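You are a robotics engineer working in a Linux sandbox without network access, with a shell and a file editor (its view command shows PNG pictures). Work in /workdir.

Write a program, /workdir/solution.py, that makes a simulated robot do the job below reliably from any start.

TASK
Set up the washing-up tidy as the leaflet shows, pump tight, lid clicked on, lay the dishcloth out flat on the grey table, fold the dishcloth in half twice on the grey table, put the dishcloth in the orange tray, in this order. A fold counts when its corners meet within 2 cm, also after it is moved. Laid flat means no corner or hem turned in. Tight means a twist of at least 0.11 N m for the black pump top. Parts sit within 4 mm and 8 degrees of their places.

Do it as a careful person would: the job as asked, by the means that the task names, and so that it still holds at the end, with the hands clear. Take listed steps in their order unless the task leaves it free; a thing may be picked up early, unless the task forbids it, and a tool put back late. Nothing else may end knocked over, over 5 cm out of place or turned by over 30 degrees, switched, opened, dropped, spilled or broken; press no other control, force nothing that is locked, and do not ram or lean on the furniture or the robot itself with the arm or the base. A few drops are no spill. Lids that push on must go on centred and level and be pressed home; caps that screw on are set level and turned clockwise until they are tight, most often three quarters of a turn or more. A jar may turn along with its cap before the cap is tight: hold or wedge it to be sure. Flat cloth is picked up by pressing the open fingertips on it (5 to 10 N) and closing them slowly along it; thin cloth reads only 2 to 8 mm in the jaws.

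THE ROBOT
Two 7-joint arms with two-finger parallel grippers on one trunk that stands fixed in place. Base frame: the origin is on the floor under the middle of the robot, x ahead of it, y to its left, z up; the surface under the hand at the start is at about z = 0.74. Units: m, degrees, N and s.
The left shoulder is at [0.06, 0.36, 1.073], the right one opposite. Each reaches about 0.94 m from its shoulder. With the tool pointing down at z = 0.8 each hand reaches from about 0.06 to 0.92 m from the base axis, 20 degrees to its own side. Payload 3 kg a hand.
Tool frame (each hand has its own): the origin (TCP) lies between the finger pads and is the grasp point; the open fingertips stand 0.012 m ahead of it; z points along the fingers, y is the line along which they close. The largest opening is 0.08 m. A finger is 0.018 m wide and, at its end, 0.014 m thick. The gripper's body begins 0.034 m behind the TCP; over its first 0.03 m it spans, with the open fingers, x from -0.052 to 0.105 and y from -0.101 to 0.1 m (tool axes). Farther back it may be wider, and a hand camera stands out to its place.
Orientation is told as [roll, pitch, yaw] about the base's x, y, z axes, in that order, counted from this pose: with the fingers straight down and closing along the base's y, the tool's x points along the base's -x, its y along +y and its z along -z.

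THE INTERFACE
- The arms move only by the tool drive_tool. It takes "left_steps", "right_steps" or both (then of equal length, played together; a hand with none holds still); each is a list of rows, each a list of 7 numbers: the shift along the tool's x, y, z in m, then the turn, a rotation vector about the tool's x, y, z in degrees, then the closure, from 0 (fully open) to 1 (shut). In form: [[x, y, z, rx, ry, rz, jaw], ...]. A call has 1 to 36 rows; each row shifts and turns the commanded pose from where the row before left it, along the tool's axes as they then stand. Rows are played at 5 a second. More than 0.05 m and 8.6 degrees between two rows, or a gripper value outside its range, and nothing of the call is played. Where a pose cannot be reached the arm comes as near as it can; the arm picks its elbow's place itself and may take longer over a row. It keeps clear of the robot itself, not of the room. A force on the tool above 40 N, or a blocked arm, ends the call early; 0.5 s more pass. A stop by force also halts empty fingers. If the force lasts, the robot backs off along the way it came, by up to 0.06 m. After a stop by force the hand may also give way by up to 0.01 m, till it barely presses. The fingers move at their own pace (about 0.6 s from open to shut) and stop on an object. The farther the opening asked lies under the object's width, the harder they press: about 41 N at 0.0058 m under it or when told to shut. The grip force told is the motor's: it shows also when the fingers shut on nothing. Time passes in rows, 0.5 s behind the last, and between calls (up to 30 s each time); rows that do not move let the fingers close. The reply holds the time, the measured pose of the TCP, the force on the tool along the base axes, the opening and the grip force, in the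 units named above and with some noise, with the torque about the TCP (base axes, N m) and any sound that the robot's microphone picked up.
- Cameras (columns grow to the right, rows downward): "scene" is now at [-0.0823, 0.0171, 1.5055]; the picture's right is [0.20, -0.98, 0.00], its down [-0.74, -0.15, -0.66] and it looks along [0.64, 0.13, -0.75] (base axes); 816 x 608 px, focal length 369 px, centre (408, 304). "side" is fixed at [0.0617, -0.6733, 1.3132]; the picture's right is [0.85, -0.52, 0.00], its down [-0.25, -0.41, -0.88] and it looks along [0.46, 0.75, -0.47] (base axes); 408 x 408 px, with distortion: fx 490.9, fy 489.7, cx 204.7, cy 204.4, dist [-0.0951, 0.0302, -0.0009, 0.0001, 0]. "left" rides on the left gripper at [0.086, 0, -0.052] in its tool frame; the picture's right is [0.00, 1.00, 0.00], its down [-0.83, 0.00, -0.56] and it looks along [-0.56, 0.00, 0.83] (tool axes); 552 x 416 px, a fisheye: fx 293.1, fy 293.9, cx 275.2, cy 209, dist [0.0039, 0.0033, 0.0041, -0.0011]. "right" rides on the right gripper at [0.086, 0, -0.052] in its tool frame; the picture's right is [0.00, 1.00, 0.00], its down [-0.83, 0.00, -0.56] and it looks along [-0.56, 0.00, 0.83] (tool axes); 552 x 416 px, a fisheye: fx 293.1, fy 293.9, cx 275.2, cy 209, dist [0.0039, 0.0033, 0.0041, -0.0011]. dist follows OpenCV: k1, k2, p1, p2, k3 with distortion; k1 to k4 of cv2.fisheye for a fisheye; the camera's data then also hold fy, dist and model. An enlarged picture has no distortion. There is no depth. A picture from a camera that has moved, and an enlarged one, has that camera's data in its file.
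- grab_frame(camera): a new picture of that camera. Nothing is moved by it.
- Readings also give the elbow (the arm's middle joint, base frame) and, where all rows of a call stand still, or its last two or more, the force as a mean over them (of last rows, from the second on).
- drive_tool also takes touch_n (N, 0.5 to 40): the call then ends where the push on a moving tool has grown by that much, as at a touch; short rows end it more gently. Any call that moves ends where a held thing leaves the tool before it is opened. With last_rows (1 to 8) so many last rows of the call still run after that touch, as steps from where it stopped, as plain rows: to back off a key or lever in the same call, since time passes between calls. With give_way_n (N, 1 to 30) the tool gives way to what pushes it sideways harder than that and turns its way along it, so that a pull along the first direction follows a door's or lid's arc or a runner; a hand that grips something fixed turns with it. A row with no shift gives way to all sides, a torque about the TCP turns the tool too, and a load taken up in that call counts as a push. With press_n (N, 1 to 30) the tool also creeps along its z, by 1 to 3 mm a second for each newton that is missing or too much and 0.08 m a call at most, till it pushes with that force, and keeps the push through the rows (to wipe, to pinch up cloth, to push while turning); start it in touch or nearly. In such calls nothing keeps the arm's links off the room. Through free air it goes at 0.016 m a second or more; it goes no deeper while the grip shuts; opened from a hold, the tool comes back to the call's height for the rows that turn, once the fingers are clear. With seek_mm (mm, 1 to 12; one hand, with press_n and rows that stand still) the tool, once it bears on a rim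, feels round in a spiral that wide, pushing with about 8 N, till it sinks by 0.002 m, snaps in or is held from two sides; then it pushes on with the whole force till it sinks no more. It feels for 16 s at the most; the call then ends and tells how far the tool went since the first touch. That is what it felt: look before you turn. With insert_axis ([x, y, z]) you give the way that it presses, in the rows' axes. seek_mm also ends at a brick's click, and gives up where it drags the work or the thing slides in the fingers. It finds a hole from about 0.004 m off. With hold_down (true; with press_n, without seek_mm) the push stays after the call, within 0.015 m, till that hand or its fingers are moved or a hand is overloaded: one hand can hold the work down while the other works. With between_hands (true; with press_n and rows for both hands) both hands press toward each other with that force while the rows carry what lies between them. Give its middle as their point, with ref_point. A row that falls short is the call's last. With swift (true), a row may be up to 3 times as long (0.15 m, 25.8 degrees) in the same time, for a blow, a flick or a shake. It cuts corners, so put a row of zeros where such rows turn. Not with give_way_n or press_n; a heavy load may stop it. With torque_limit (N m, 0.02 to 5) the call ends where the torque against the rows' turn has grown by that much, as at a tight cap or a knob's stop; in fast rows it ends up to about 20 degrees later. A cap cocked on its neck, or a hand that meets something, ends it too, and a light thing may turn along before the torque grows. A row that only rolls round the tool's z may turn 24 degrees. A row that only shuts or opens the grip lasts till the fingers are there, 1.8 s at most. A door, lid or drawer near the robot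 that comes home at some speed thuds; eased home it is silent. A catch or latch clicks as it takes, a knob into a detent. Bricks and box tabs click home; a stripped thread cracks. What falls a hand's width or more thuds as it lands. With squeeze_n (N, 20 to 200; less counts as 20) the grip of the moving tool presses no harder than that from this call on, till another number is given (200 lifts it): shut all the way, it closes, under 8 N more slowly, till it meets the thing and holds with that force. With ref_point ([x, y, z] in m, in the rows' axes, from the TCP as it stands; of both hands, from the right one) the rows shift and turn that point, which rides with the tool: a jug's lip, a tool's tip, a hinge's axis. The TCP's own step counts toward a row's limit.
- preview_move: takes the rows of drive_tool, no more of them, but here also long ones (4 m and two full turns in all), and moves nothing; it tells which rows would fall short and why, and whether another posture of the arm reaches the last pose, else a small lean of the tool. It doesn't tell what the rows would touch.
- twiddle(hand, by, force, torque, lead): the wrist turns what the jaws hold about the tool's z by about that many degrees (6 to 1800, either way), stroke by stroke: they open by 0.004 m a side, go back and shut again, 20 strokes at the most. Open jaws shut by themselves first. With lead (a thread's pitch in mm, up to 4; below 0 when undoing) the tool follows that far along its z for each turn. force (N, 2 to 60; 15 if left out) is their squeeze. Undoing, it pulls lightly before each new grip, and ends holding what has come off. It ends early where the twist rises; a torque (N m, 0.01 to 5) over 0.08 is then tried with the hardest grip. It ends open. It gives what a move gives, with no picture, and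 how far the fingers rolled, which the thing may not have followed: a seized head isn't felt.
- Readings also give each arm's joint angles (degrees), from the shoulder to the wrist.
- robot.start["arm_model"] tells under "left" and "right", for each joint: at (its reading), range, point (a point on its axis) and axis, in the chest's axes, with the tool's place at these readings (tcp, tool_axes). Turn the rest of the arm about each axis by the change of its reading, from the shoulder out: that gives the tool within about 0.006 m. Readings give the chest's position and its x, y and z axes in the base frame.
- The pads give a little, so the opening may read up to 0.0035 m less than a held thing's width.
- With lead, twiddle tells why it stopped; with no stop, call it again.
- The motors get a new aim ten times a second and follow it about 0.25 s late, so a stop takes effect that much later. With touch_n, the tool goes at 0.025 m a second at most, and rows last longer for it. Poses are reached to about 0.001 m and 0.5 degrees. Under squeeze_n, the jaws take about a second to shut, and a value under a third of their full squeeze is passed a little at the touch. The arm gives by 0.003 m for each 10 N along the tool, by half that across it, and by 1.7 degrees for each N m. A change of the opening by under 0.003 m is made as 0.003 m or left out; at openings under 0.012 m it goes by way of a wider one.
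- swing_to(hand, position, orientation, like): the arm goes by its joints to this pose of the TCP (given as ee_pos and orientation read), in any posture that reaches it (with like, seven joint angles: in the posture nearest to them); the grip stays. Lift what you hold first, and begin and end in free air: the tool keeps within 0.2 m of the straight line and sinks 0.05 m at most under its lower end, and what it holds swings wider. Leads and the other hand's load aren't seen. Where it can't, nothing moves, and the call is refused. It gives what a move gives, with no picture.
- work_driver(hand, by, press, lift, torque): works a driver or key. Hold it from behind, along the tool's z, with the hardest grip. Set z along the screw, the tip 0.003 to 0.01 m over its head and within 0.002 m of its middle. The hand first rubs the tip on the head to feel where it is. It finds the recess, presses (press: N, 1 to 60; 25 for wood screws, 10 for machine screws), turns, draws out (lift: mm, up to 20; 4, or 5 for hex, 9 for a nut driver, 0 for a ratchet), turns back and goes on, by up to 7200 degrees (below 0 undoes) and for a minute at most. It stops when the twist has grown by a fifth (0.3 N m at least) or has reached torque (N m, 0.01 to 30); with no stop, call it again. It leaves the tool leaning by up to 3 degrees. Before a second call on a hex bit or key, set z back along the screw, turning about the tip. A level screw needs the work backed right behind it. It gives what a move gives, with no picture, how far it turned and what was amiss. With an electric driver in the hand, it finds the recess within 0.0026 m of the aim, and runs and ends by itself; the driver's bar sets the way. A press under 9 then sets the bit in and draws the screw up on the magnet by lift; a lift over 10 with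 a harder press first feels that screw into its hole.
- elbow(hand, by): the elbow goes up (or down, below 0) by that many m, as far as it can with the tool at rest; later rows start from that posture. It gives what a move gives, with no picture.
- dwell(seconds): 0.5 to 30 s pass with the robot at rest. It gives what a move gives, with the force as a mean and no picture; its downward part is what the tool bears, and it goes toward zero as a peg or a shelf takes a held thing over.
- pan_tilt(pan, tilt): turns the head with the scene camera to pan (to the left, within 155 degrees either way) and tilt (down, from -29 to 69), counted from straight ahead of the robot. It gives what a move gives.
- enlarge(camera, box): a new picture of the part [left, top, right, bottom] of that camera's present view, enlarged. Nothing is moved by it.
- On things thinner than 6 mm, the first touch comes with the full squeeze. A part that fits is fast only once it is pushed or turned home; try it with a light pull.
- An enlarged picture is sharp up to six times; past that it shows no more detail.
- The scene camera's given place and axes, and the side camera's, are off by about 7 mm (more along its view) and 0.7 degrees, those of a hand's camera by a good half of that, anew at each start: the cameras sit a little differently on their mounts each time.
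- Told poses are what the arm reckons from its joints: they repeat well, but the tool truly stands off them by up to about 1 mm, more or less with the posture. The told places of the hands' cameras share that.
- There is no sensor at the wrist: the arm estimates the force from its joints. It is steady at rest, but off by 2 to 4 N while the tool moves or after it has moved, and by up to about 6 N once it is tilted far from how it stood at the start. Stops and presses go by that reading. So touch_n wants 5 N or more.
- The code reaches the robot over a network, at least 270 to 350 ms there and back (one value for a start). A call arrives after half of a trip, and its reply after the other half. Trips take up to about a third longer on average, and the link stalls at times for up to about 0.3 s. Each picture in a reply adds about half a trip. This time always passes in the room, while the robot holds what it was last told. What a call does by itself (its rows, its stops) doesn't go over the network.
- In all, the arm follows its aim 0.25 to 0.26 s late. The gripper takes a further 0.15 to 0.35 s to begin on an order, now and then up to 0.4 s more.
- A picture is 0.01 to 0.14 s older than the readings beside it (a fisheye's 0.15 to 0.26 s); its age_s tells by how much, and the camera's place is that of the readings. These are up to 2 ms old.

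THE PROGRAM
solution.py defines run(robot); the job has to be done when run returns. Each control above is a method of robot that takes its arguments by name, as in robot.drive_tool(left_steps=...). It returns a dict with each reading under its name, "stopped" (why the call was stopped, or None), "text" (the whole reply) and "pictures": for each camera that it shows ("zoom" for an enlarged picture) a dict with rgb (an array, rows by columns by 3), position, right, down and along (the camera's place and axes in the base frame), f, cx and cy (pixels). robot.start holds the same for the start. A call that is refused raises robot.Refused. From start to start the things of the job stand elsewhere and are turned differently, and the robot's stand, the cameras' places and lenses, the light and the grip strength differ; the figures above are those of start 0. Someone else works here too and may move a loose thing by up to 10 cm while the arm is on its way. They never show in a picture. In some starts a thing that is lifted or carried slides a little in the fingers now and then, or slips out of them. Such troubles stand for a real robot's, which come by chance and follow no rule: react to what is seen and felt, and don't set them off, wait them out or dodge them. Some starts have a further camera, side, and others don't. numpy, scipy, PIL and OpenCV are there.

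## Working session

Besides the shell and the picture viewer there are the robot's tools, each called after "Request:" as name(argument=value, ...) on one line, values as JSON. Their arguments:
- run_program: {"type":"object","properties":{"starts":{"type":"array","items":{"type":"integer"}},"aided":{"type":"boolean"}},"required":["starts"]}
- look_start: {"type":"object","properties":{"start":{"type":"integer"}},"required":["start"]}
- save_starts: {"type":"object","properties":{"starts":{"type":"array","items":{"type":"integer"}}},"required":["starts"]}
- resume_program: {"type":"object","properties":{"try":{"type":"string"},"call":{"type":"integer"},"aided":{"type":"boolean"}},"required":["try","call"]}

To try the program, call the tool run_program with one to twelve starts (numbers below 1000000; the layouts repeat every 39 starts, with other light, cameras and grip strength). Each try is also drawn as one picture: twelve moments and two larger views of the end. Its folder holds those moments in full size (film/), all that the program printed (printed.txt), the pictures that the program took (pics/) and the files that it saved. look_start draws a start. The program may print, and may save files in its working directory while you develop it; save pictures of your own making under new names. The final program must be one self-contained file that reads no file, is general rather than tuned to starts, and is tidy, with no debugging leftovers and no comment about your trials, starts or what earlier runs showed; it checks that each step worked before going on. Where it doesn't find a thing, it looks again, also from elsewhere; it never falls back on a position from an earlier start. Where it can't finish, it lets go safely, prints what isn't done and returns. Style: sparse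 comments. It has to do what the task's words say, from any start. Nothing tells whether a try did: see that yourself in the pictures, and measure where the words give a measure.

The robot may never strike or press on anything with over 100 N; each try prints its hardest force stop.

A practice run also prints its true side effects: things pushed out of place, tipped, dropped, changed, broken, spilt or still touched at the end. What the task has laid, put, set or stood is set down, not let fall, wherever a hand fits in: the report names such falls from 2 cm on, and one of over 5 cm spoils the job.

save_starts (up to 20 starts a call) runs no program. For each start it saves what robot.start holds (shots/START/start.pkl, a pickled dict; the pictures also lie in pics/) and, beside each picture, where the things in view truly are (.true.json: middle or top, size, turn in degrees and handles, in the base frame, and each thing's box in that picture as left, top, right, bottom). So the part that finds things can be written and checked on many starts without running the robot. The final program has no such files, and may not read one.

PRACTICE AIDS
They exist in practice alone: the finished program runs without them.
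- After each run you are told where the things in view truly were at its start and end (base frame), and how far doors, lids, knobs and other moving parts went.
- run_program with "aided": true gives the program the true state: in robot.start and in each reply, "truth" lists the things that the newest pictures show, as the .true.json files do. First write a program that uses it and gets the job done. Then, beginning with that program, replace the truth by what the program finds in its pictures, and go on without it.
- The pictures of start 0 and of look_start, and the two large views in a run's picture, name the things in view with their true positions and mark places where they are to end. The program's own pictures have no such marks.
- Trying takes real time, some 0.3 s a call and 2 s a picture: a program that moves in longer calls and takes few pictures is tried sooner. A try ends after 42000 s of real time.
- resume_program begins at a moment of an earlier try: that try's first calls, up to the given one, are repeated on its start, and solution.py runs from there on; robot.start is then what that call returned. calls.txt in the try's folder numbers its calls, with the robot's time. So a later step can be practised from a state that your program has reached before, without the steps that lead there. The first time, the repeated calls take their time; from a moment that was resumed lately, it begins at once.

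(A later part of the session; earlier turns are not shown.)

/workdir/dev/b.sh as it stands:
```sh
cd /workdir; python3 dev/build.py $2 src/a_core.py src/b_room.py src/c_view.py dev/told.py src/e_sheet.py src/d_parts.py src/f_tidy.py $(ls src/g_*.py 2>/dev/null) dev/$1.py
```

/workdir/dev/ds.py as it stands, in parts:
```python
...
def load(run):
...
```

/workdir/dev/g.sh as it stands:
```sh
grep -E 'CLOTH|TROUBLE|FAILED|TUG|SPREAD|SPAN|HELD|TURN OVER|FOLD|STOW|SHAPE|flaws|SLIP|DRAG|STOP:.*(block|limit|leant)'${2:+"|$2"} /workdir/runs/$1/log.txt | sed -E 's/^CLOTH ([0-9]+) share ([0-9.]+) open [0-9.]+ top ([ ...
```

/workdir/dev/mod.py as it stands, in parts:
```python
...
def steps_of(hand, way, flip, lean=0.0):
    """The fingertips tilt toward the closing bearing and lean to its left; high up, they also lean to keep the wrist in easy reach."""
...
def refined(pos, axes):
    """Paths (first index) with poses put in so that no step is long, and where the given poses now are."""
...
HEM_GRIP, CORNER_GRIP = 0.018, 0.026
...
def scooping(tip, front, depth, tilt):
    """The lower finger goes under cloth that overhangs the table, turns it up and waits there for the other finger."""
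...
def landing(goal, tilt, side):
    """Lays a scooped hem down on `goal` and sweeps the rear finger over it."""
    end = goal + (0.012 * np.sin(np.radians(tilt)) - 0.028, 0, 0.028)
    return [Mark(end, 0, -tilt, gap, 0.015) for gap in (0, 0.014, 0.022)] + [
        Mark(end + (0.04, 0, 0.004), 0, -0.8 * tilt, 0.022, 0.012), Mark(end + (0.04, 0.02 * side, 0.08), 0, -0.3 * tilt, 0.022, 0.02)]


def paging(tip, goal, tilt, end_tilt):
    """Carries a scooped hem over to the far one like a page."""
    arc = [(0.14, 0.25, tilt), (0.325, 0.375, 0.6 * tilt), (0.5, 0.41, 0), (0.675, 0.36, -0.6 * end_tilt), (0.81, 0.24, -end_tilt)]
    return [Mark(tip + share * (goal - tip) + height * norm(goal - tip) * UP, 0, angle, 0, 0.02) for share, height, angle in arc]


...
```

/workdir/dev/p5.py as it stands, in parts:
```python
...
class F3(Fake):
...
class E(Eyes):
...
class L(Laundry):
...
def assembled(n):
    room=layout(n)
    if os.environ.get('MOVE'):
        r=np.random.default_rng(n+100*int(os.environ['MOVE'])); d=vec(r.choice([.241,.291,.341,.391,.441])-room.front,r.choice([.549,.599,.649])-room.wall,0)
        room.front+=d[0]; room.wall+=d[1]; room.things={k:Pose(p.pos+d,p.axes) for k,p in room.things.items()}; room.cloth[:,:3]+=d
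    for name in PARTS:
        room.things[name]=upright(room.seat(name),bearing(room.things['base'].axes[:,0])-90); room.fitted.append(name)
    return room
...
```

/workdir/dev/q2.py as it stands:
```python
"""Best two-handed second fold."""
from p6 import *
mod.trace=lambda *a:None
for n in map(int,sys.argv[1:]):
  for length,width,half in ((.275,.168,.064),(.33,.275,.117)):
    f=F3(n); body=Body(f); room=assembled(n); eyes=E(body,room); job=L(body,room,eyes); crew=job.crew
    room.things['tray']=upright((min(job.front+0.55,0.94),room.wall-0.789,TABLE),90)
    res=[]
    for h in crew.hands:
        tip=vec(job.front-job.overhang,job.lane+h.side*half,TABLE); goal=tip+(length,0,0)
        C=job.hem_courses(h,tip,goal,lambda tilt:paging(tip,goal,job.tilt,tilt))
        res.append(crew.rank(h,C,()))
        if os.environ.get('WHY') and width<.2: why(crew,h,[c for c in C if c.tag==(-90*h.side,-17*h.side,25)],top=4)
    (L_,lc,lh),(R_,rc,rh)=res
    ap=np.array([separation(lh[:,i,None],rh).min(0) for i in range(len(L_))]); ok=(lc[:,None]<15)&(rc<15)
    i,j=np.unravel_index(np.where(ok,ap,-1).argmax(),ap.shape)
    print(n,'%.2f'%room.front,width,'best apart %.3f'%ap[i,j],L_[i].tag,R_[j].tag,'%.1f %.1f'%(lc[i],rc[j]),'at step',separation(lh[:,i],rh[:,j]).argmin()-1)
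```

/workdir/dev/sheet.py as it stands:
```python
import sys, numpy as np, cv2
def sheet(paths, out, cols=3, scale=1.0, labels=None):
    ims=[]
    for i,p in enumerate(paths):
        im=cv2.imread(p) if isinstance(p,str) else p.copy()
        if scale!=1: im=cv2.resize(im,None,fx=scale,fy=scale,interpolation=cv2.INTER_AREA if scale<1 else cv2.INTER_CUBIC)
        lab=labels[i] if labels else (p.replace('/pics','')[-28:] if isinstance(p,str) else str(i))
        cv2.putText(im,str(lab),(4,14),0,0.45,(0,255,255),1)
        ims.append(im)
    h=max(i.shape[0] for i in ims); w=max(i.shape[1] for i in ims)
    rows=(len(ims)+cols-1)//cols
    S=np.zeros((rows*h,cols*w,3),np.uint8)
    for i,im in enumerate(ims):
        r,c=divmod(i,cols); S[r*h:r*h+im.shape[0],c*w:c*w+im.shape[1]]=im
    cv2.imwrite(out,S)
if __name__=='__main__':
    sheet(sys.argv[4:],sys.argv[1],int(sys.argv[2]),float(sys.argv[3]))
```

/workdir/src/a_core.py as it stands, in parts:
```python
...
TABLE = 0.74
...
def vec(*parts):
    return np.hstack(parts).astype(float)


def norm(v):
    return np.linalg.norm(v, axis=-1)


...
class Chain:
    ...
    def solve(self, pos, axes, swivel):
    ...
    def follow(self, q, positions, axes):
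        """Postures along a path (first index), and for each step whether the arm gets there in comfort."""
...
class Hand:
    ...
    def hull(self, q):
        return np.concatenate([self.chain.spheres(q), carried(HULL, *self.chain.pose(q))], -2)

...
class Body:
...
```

View /tmp/a.jpg

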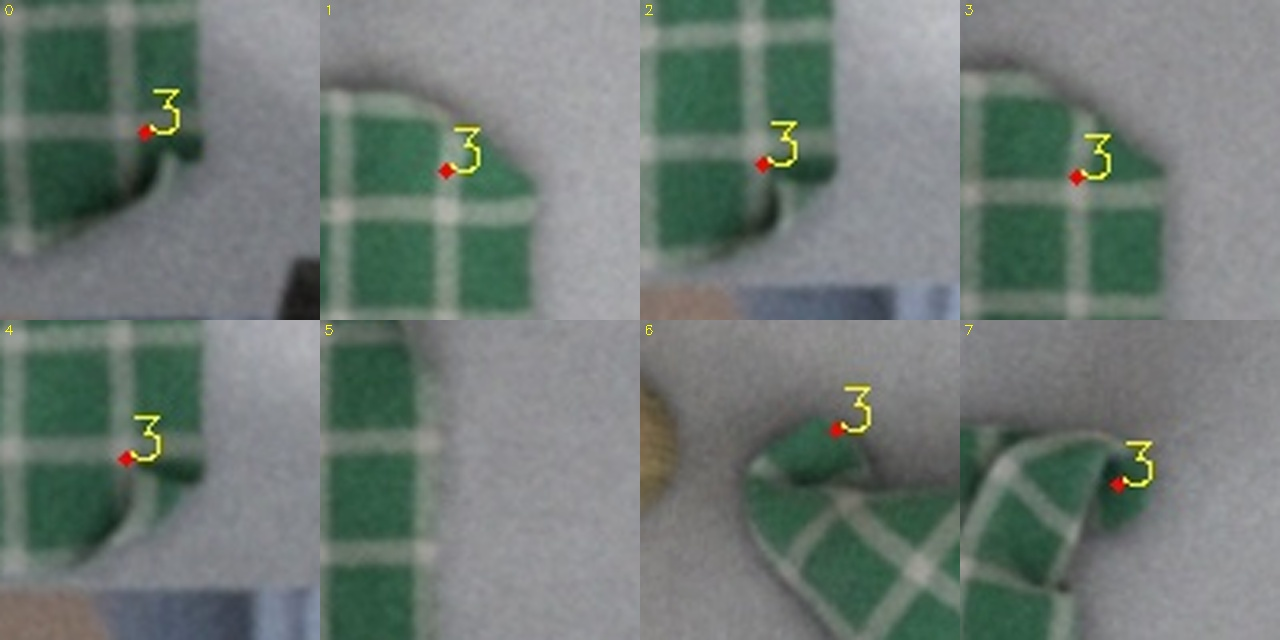

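```bash
cd /workdir; cat dev/p6.py | head -40; sh dev/b.sh r_cloth mod; cd dev; WHY=1 timeout 500 python3 q2.py 8 1 5 0 12 2>&1 | cut -c1-220
```

```text
"""Why courses fail."""
from p5 import *
def why(crew,hand,courses,without=(),top=6):
    level,*solids=crew.room.solids('cloth',*without); gap=courses[0].steps[0].gap
    options=[(c.steps[0].pos,c.steps[0].axes,c.cost,n) for n,c in enumerate(courses)]
    stations=hand.stations(options,[level]+solids,gap,0.05,alone=True,keep=len(options))
    print(' ',hand.name,len(courses),'courses',len(set(s.tag for s in stations)),'with stations')
    if not stations: return
    poses=[[(s.above,s.axes)]+courses[s.tag].steps for s in stations]
    pos,axes,given=refined(*(np.array([[pose[i] for pose in row] for row in poses]).swapaxes(0,1) for i in range(2)))
    q,fine=hand.chain.follow(np.array([s.q for s in stations]),pos,axes)
    table=box(vec(crew.room.front+0.5,0,TABLE-0.1),(1,2,0.2))
    arm=np.array([clearance([s],hand.chain.spheres(q))/2 for s in solids+[table]]); palm=np.array([clearance([s],carried(PALM,pos,axes)) for s in solids+[table]]); fin=np.array([clearance([s],carried(finger_spheres(gap),pos,axes)) for s in solids])
    room=np.minimum(np.minimum(arm.min(0),palm.min(0)),fin.min(0))
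    lee=hand.chain.leeway(q)
    cost=np.array([s.cost for s in stations])+np.maximum(20-lee.min(0),0)/10+np.maximum(50-q[...,3].min(0),0)/6+40*~fine.all(0)+crowding(room.min(0))+40*(room.min(0)<.003)
    step=lambda k:int(np.searchsorted(given,k))-1
    for i in np.argsort(cost)[:top]:
        k=lee[:,i].argmin(); j=np.minimum(q[k,i]-hand.chain.low,hand.chain.high-q[k,i]).argmin()
        f=lambda a:'%.3f(s%d@%d)'%(a[:,:,i].min(),a[:,:,i].min(1).argmin(),step(a[:,:,i].min(0).argmin()))
        print('    %.1f'%cost[i],courses[stations[i].tag].tag,'st %.1f'%stations[i].cost,'bad',sorted(set(step(k) for k in np.flatnonzero(~fine[:,i]))),'lee %.0f j%d@%d'%(lee[k,i],j,step(k)),'elbow %.0f'%q[:,i,3].min(),'arm',f(arm),'palm',f(palm),'fin',f(fin))
def hook(job):
    crew=job.crew; t0,a0=crew.together,crew.alone
    def tog(courses,*w):
        try: return t0(courses,*w)
        except Trouble:
            for h in crew.hands: why(crew,h,courses(h),w)
            raise
    def al(courses,*w,hands=None):
        try: return a0(courses,*w,hands=hands)
        except Trouble:
            for h in hands or crew.hands: why(crew,h,courses(h),w)
            raise
    crew.together,crew.alone=tog,al
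if __name__=='__main__':
  mod.trace=lambda *a:None
  mod.log=lambda *a: print(' '.join(map(str,a)).replace('np.float64','')) if 'PLAN' in str(a[0]) and ('both' in a[0] or float(a[0].split()[-1])>4) else None
  what=sys.argv[1]
  for n in map(int,sys.argv[2:]):
   for length,width in (CLOTH[::-1],CLOTH):
  left 1 courses 0 with stations
  right 1 courses 0 with stations
8 0.24 0.168 best apart -0.008 (-90, 0, 0) (90, 0, 0) 4.5 5.0 at step 16
8 0.24 0.275 best apart 0.040 (-90, 0, 0) (90, 0, 25) 5.8 4.1 at step 16
  left 1 courses 1 with stations
    61.7 (-90, -17, 25) st 1.9 bad [10, 11, 12, 13, 16, 17] lee -61 j5@17 elbow -16 arm 0.025(s5@16) palm 0.010(s21@2) fin 0.067(s3@7)
  right 1 courses 1 with stations
    49.1 (90, 17, 25) st 2.2 bad [9, 10, 11, 12, 13, 16, 17] lee -38 j5@16 elbow 47 arm 0.025(s2@16) palm 0.010(s21@2) fin 0.067(s3@7)
1 0.29 0.168 best apart -0.010 (-90, 0, 25) (90, 0, 0) 1.1 4.6 at step 13
1 0.29 0.275 best apart 0.051 (-90, 0, 0) (90, 0, 25) 4.7 3.8 at step 16
  left 1 courses 1 with stations
    56.9 (-90, -17, 25) st 2.0 bad [10, 11, 12, 13, 16, 17] lee -54 j5@13 elbow 9 arm 0.015(s17@16) palm 0.010(s21@2) fin 0.104(s5@16)
  right 1 courses 1 with stations
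    100.6 (90, 17, 25) st 2.3 bad [9, 10, 11, 12, 13, 16, 17] lee -55 j5@17 elbow 3 arm -0.009(s2@17) palm 0.010(s21@2) fin 0.088(s20@16)
5 0.34 0.168 best apart -0.004 (-90, 0, 0) (90, 0, 0) 3.2 3.3 at step 16
5 0.34 0.275 best apart 0.065 (-90, 0, 0) (90, 0, 25) 3.7 2.4 at step 16
  left 1 courses 0 with stations
  right 1 courses 0 with stations
0 0.39 0.168 best apart -0.004 (-90, 0, 0) (90, 0, 0) 3.2 3.2 at step 16
0 0.39 0.275 best apart 0.073 (-90, 0, 0) (90, 0, 25) 3.2 1.6 at step 16
  left 1 courses 1 with stations
    8.2 (-90, -17, 25) st 5.6 bad [] lee 3 j2@9 elbow 58 arm 0.008(s4@1) palm 0.010(s21@2) fin 0.127(s5@16)
    43.5 (-90, -17, 25) st 2.1 bad [9, 10] lee 15 j4@2 elbow 60 arm 0.008(s0@10) palm 0.010(s21@2) fin 0.127(s5@16)
  right 1 courses 1 with stations
    47.6 (90, 17, 25) st 5.1 bad [1] lee 2 j4@1 elbow 65 arm 0.017(s4@1) palm 0.010(s21@2) fin 0.054(s20@16)
12 0.44 0.168 best apart 0.034 (-90, -9, 25) (90, 9, 25) 1.7 1.8 at step -1
12 0.44 0.275 best apart 0.110 (-90, -9, 12) (-90, 25, 12) 2.9 8.0 at step 9
```

```bash
cd /workdir/dev; cat > q3.py <<'E'
from p6 import *
mod.trace=lambda *a:None
np.set_printoptions(precision=3,suppress=True,linewidth=200)
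n=int(sys.argv[1]); length,half=.275,.064
f=F3(n); body=Body(f); room=assembled(n); eyes=E(body,room); job=L(body,room,eyes); crew=job.crew
print(body.left.chain.low,body.left.chain.high)
H={}
for h in crew.hands:
    tip=vec(job.front-job.overhang,job.lane+h.side*half,TABLE); goal=tip+(length,0,0)
    way=scooping(tip,job.front,HEM_GRIP,job.tilt)+paging(tip,goal,job.tilt,12)+landing(goal,12,h.side)
    for lean in (0,-9*h.side):
      st=steps_of(h,way,-90*h.side,lean)
      for sw in (0,0.15,-0.07):
        q0=h.chain.solve(st[0].pos[None],st[0].axes[None],np.array([-h.side*sw]))
        pos,axes,given=refined(np.array([s.pos for s in st])[:,None],np.array([s.axes for s in st])[:,None])
        q,fine=h.chain.follow(q0,pos,axes); q=q[given,0]
        H[h.name,lean*h.side,sw]=h.hull(q)
        if h.side>0: print(lean,sw,'bad',np.flatnonzero(~fine[given,0]).tolist()); print(q[[0,7,9,11,13,16,17]].round(0))
for lean in (0,-9):
  for sw in (0,0.15,-0.07):
    a,b=H['left',lean,sw],H['right',lean,sw]
    d=norm(a[:,:,None,:3]-b[:,None,:,:3])-a[:,:,None,3]-b[:,None,:,3]
    print(lean,sw,(d.min((1,2))*1000).round(0),[tuple(map(int,np.unravel_index(x.argmin(),x.shape))) for x in d[[0,7,10,13,16]]])
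print(len(a[0]),a[16])
E
python3 q3.py 1
```

```text
[-164.  -99. -164.    6. -164.  -33. -209.] [164.  99. 164. 174. 164. 179. 119.]
0 0 bad []
[[  58.   13.   -0.  152.  -99.   30.   64.]
 [  59.   20.    0.  149. -105.   31.   71.]
 [  47.    8.   -4.  151.  -57.   14.    8.]
 [  26.   19.   12.  131.    1.   36.  -54.]
 [  24.   36.   10.  115.    1.   39.  -59.]
 [  24.   39.    8.  109.   -1.   41.  -59.]
 [  24.   27.    7.  117.   -2.   39.  -58.]]
0 0.15 bad [9, 10, 11, 12, 13, 14, 15, 16, 17]
[[ -56.  -32.  116.  150.  -92.    4.   69.]
 [ -61.  -40.  123.  144. -106.    1.   89.]
 [ -67.  -55.  103.  132. -108.  -41.   79.]
 [-103.  -67.  115.   94. -115.  -72.   83.]
 [-122.  -83.  120.   63. -111.  -79.   92.]
 [-133.  -90.  118.   38. -111.  -83.  102.]
 [-120.  -74.  115.   68. -115.  -77.   89.]]
0 -0.07 bad [0, 1, 2, 3, 4, 5, 6, 7, 8, 9, 10, 11, 12, 13, 14, 15, 16, 17]
[[-167.  -18. -136.  153. -103.   41.   61.]
 [-165.  -27. -138.  150. -109.   46.   65.]
 [-181.  -12. -137.  149.  -69.   21.   16.]
 [-194.  -30. -130.  130.  -30.   40.  -32.]
 [-187.  -46. -139.  113.  -33.   45.  -36.]
 [-186.  -49. -141.  107.  -34.   47.  -38.]
 [-192.  -36. -136.  116.  -33.   45.  -38.]]
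-9 0 bad []
[[  56.   13.   -0.  152. -120.   26.   80.]
 [  56.   20.    1.  149. -125.   29.   87.]
 [  52.   11.  -15.  150.  -77.    1.   24.]
 [   2.   22.   34.  135.   -1.   28.  -55.]
 [   4.   39.   27.  119.   -6.   33.  -57.]
 [   5.   41.   25.  113.   -7.   34.  -58.]
 [   1.   28.   28.  121.   -6.   33.  -58.]]
-9 0.15 bad [1, 2, 3, 4, 5, 6, 7, 10, 11, 12, 13, 14, 15, 16, 17]
[[ -60.  -36.  138.  164.   24.  -27.  -29.]
 [ -66.  -43.  144.  161.   21.  -31.  -24.]
 [ -88.  -13.  139.  159.   -0.   -7.  -38.]
 [-153.  -18.  190.  134.   18.   29.  -68.]
 [-156.  -35.  188.  118.   17.   34.  -72.]
 [-156.  -38.  186.  112.   15.   35.  -72.]
 [-155.  -25.  185.  121.   14.   34.  -72.]]
-9 -0.07 bad [0, 1, 2, 3, 4, 5, 6, 7, 8, 9, 10, 11, 12, 13, 14, 15, 16, 17]
[[-171.  -18. -135.  154. -119.   37.   72.]
 [-169.  -26. -137.  152. -125.   43.   74.]
 [-181.  -13. -142.  149.  -87.   11.   28.]
 [-201.  -32. -126.  134.  -27.   31.  -37.]
 [-193.  -48. -137.  117.  -30.   37.  -41.]
 [-192.  -49. -138.  111.  -31.   39.  -42.]
 [-199.  -37. -132.  119.  -29.   37.  -43.]]
0 0 [ 14.  14.  14.  14.  14.  14.  14.  14.  14.  14.  14. -16. -33. -37. -37. -37. -38.   6.] [(39, 39), (39, 39), (39, 39), (11, 11), (11, 11)]
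0 0.15 [ 14. -45. -50. -30. -16.  -8. -17. -21.  15. -19. -64. -69. -51. -22. -22. -22.   3. -10.] [(39, 39), (5, 5), (5, 5), (5, 5), (12, 12)]
0 -0.07 [14. 14. 14. 14. 14. 14. 14. 14. 14. 14. 14. 14. 14. 14. 14. 14. 14. 54.] [(39, 39), (39, 39), (39, 39), (39, 39), (39, 39)]
-9 0 [34. 34. 34. 34. 34. 34. 34. 34. 34. 34. 35. 34. 34. 34. 34. 34. 34. 74.] [(39, 39), (39, 39), (39, 39), (39, 39), (39, 39)]
-9 0.15 [ -29.  -98. -101.  -86.  -72.  -62.  -75.  -79.  -16.   34.   11.   -9.  -19.  -24.  -24.  -24.  -24.   19.] [(5, 5), (5, 5), (11, 11), (11, 11), (11, 11)]
-9 -0.07 [34. 34. 34. 34. 34. 34. 34. 34. 34. 34. 34. 34. 34. 34. 34. 34. 34. 74.] [(39, 39), (39, 39), (39, 39), (39, 39), (39, 39)]
40 [[0.138 0.376 1.141 0.075]
 [0.217 0.392 1.21  0.075]
 [0.295 0.408 1.278 0.075]
 [0.359 0.403 1.206 0.066]
 [0.331 0.321 1.257 0.066]
 [0.425 0.349 1.255 0.07 ]
 [0.446 0.309 1.201 0.064]
 [0.464 0.274 1.156 0.064]
 [0.453 0.213 1.119 0.052]
 [0.45  0.158 1.081 0.052]
 [0.461 0.117 1.037 0.052]
 [0.486 0.089 0.989 0.061]
 [0.535 0.136 0.974 0.054]
 [0.569 0.106 0.992 0.054]
 [0.602 0.077 1.011 0.054]
 [0.585 0.062 0.913 0.05 ]
 [0.491 0.049 0.846 0.022]
 [0.495 0.053 0.873 0.022]
 [0.518 0.049 0.841 0.022]
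 [0.522 0.053 0.869 0.022]
 [0.545 0.049 0.837 0.022]
 [0.549 0.053 0.864 0.022]
 [0.572 0.049 0.832 0.022]
 [0.576 0.053 0.86  0.022]
 [0.599 0.049 0.828 0.022]
 [0.603 0.053 0.855 0.022]
 [0.626 0.049 0.823 0.022]
 [0.63  0.053 0.851 0.022]
 [0.653 0.049 0.819 0.022]
 [0.657 0.053 0.846 0.022]
 [0.569 0.142 0.818 0.021]
 [0.582 0.059 0.894 0.046]
 [0.587 0.063 0.923 0.046]
 [0.594 0.07  0.967 0.046]
 [0.509 0.059 0.911 0.026]
 [0.657 0.059 0.886 0.026]
 [0.529 0.041 0.79  0.025]
 [0.563 0.041 0.784 0.025]
 [0.598 0.041 0.778 0.025]
 [0.573 0.011 0.838 0.019]]
```

```bash
cd /workdir; for s in 4 12 14; do echo "== $s"; sh dev/g.sh 028_start$s | awk '$2>0.85 || /SHAPE|FOLD|STOW/' | grep -E "flaws|SHAPE|FOLD|STOW|TURN" | head -12 | cut -c1-215; done
```

```text
== 4
C7 0.97 h15 (420 163 1) (419 -114 1) (746 -106 7) (747 154 12) | 277 327 260 327  TURN OVER [0.028 0.253] 0.33 
C9 1.02 h6 (730 161 3) (732 -113 1) (396 -115 1) (395 160 1) | 274 336 275 335   flaws [-0.33 0.84 1.19 0.56 0.77 0.48 0.46] [275 332 272 337.] TURN OVER [0.025 0.249] 0.33 
C11 1.02 h5 (395 161 1) (395 -116 1) (732 -111 2) (730 161 4) | 277 337 272 335   flaws [-0.39 0.65 1.22 0.45 0.48 0.59 0.44] [276 335 271 335.] TURN OVER [0.025 0.251] 0.33 
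C13 1.03 h6 (730 160 3) (733 -114 1) (397 -118 1) (396 159 1) | 274 336 277 334   flaws [-0.52 0.81 1.38 0.5 0.63 0.46 0.45] [278 336 272 336.] TURN OVER [0.025 0.25 ] 0.33 
C15 1.02 h5 (396 164 1) (394 -113 1) (730 -114 2) (731 160 3) | 277 336 274 335   flaws [-0.47 0.81 0.81 0.47 0.48 0.61 0.46] [276 334 273 336.] FOLD 
C17 0.52 h29 (702 156 6) (701 -117 3) (704 -118 2) (704 158 3) | 273 3 276 4   SHAPE [278 165 277 171.] errors [ 4 -2 7 3.]  FOLD 
C20 0.26 h20 (647 98 4) (647 99 3) (648 101 1) (574 14 6) | 1 3 114 111   SHAPE [172 138 165 140.] errors [ 4 -2 -2 1.]  STOW 
C22 0.33 h46 (495 24 8) (492 26 7) (489 26 5) (610 -153 1) | 4 4 216 211   SHAPE [180 142 210 175.] errors [ 41 -29 72 8.]  !! the corners of the dishcloth do not meet 
C32 0.97 h21 (676 190 12) (412 192 1) (412 -145 5) (652 -116 21) | 264 337 242 307   flaws [0.52 0.97 1.13 0.77 0.84 2.67 0.74] [337 270 323 267.] TURN OVER [0.025 0.312] 0.275 
C40 0.94 h21 (631 194 12) (373 186 -19) (367 -142 -9) (608 -124 21) | 260 328 244 319   flaws [1.17 3.22 1.69 1.71 2.02 2.68 0.64] [330 265 336 249.] TURN OVER [0.027 0.304] 0.275 
C57 0.92 h21 (618 200 12) (373 179 -31) (368 -144 -6) (608 -118 21) | 250 324 243 318   flaws [1.53 4.8 1.77 0.81 1.91 2.68 0.84] [328 273 336 237.] 
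C58 0.99 h21 (664 201 12) (398 179 1) (415 -146 6) (655 -117 21) | 267 325 242 318   flaws [0.29 0.95 1.25 0.67 0.96 2.73 0.75] [325 271 338 270.] SPR 0.8 away [0.20, 0.14] nip 0  HELD [0.0026, 0.0026]  SPAN 0.208 0
== 12
C60 0.97 h24 (448 113 14) (709 128 23) (707 -182 1) (476 -211 5) | 262 311 233 325  TURN OVER [0.026 0.303] 0.275 
C63 1.00 h13 (729 136 1) (454 134 1) (457 -192 6) (727 -189 7) | 275 326 270 325   flaws [-0.09 0.37 0.74 0.91 0.93 0.81 0.6 ] [332 272 331 275.] FOLD 
C67 0.54 h16 (700 139 1) (679 135 14) (678 -185 5) (696 -186 5) | 25 320 18 325   SHAPE [343 143 327 146.] errors [13 7 -6 8.]  !! the corners of the dishcloth do not meet 
C86 1.01 h23 (448 -145 11) (473 114 23) (796 101 1) (781 -164 8) | 260 324 266 334   flaws [-0.2 0.88 0.66 0.98 0.78 0.68 0.97] [274 337 271 332.] FOLD 
C88 0.52 h14 (749 -153 5) (743 104 6) (757 113 1) (753 -155 4) | 257 17 268 5   SHAPE [281 169 272 169.] errors [8 0 1 3.]  FOLD 
C91 0.27 h28 (694 69 4) (678 57 15) (677 71 27) (693 74 3) | 23 18 29 5   SHAPE [172 139 174 137.] errors [ 3 -2 5 2.]  STOW 
C93 0.26 h30 (581 -127 9) (592 -146 19) (573 -147 28) (577 -129 10) | 24 21 26 5   SHAPE [138 168 138 176.] errors [-0 -2 -2 2.]  
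== 14
C6 0.95 h19 (415 123 1) (413 -153 1) (739 -152 19) (744 112 3) | 276 326 265 329  TURN OVER [0.028 0.252] 0.33 
C14 0.92 h10 (381 112 -24) (374 -159 -23) (696 -164 10) (697 110 2) | 271 324 274 317   flaws [1.63 3.11 0.74 0.93 0.73 1.28 0.82] [271 305 269 306.] TURN OVER [0.029 0.245] 0.33 
C23 0.97 h9 (375 110 -16) (370 -162 -10) (703 -163 8) (700 112 2) | 272 333 275 326   flaws [0.7 1.4 1.56 1.94 1.55 1.17 0.8 ] [274 321 269 319.] TURN OVER [0.025 0.247] 0.33 
C41 1.00 h9 (386 110 1) (387 -163 1) (723 -160 8) (717 116 2) | 273 336 276 331   flaws [-0.08 0.59 0.79 0.55 0.53 1.09 0.81] [274 332 270 334.] FOLD 
C43 0.51 h10 (701 113 6) (707 -160 6) (708 -163 4) (707 112 1) | 273 4 275 8   SHAPE [276 168 276 166.] errors [ 4 2 11 -1.]  FOLD 
C45 0.26 h25 (643 10 4) (649 49 5) (653 49 3) (563 -47 6) | 39 4 132 98   SHAPE [170 141 166 136.] errors [ 2 2 -1 -3.]  STOW 
C47 0.34 h45 (475 -131 18) (443 -134 9) (442 -134 7) (594 -281 1) | 33 2 212 192   SHAPE [175 157 216 178.] errors [ 38 -12 76 12.]  !! the corners of the dishcloth do not meet 
C77 0.93 h16 (422 -171 7) (416 101 1) (722 77 14) (749 -146 7) | 272 307 225 328  TURN OVER [0.026 0.246] 0.33 
C79 1.00 h12 (731 -164 1) (732 101 8) (401 110 5) (398 -164 1) | 265 331 274 333   flaws [0.07 1.3 0.76 1.64 0.96 0.61 0.56] [273 334 265 336.] TURN OVER [0.028 0.248] 0.33 
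C82 1.00 h15 (399 -172 6) (396 100 1) (728 102 14) (733 -162 7) | 272 332 264 334   flaws [-0.07 0.71 0.7 0.59 0.51 0.56 1.26] [271 335 269 335.] TURN OVER [0.025 0.246] 0.33 
C85 1.01 h9 (733 -162 1) (733 106 6) (400 111 8) (399 -164 1) | 268 333 275 334  TURN OVER [0.026 0.25 ] 0.33 
C88 1.01 h15 (400 -175 6) (395 99 1) (728 103 12) (733 -165 6) | 274 333 268 333   flaws [-0.13 0.78 0.66 0.53 0.52 0.54 1.09] [272 335 269 335.] TURN OVER [0.025 0.247] 0.33 
```

```bash
cd /workdir/dev; cat q1.py | head -20; cat > q4.py <<'E'
import pickle,glob,numpy as np
def recs(d):
    f=open(d+'/rec.pkl','rb'); R=[]
    while True:
        try: R.append(pickle.load(f))
        except EOFError: return R
for s in (0,2,4,6,7,8,10,11,12,14,19):
    R=recs('../runs/028_start%d'%s); out=[]
    for (c0,a0,r0),(c,a,r) in zip(R,R[1:]):
        for h in ('left','right'):
            if c=='drive_tool' and h+'_steps' in a and h+'_ee_pos' in r0:
                z=r[h+'_ee_pos'][2]-0.74; o=r[h+'_orientation']; F=r[h+'_ft_force'][2]
                if z<0.02 and abs(o[0])+abs(o[1])<2 and F>2.5 and r[h+'_finger_gap']>0.065: out.append((z*1000,F))
    out=np.array(out); print(s,len(out),'z',np.percentile(out[:,0],[0,25,50,75,100]).round(1),'F',np.percentile(out[:,1],[0,50,100]).round(1))
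E
python3 q4.py
```

```text
"""Real and foreseen postures in two-handed calls."""
from p1 import *
import pickle,glob
def recs(d):
    f=open(d+'/rec.pkl','rb'); R=[]
    try:
        while 1: R.append(pickle.load(f))
    except EOFError: return R
if __name__=='__main__':
  b=Body(Fake(0)); rows=[]
  for d in sorted(glob.glob('/workdir/runs/028_start*')):
    R=recs(d); prev=None
    for i,(c,a,r) in enumerate(R):
        if 'left_joint angles' not in r: continue
        q={h:np.array(r[h.name+'_joint angles']) for h in (b.left,b.right)}
        if c=='drive_tool' and 'left_steps' in a and 'right_steps' in a and prev is not None and len(a['left_steps'])>8 and not r['stopped']:
            pq={}; least=1
            for h in q:
                p,ax=h.chain.pose(prev[h]); x=prev[h]; L=[]
                for row in a[h.name+'_steps']:
0 2 z [15.7 15.8 15.8 15.9 15.9] F [4.9 6.2 7.5]
2 5 z [13.8 13.9 14.3 15.5 15.5] F [4.7 5.7 6.8]
4 48 z [13.6 13.8 13.9 14.6 18.7] F [ 2.6  4.8 10.9]
6 57 z [13.8 14.  14.1 14.1 14.4] F [3.2 5.2 6.9]
7 73 z [12.9 13.  13.1 13.2 13.6] F [2.8 4.9 8. ]
8 11 z [14.6 15.  15.4 15.8 18.1] F [ 4.3  6.8 11.8]
10 128 z [13.4 13.5 13.6 13.7 14. ] F [ 2.6  4.  10.7]
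11 6 z [13.8 13.9 14.2 15.2 15.6] F [3.1 4.1 5.9]
12 21 z [13.9 14.1 14.7 16.3 17.8] F [2.6 3.6 8. ]
14 51 z [13.6 13.7 13.8 14.  19.8] F [ 3.1  4.8 18.7]
19 16 z [13.7 14.  14.1 15.2 17.5] F [ 2.6  3.9 10.5]
```

```bash
cd /workdir; cat dev/p7.py | head -50; python3 dev/sheet.py /tmp/a.jpg 3 1 runs/028_start4/top{09,13,15}.jpg
```

```text
"""One round of lay_flat on real pictures."""
from p5 import *
from c1 import pictures
import re,traceback
class Stop(Exception): pass
class E2(E):
    def find_cloth(s,centre):
        if s.n: raise Stop()
        s.n=1; s.room.cloth=s.o.spheres(); return s.o
mod.trace=lambda *a:None
out=[]
mod.log=lambda *a: out.append(' '.join(map(str,a)).replace('   PLAN ','').replace('np.float64','').replace(', ',','))
for k,(tag,v,t) in enumerate(pictures()):
    if k%int(sys.argv[2])!=int(sys.argv[1]): continue
    n=int(re.findall(r'\d+',tag)[1])%39
    f=F3(n); body=Body(f); room=assembled(n); eyes=E2(body,room); job=Laundry(body,room,eyes); t0=time.process_time(); out.clear()
    room.things['tray']=upright((min(job.front+0.55,0.94),room.wall-0.789,TABLE),90)
    eyes.o=Outline(v,np.array(t['centre'])); eyes.n=0; job.centre=eyes.o.centre
    try: job.lay_flat()
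    except Stop: pass
    print(tag,'%.2f'%room.front,'share %.2f'%eyes.o.share,'t %.0f cpu %.0f'%(f.t,time.process_time()-t0),' | '.join(out),flush=True)
```

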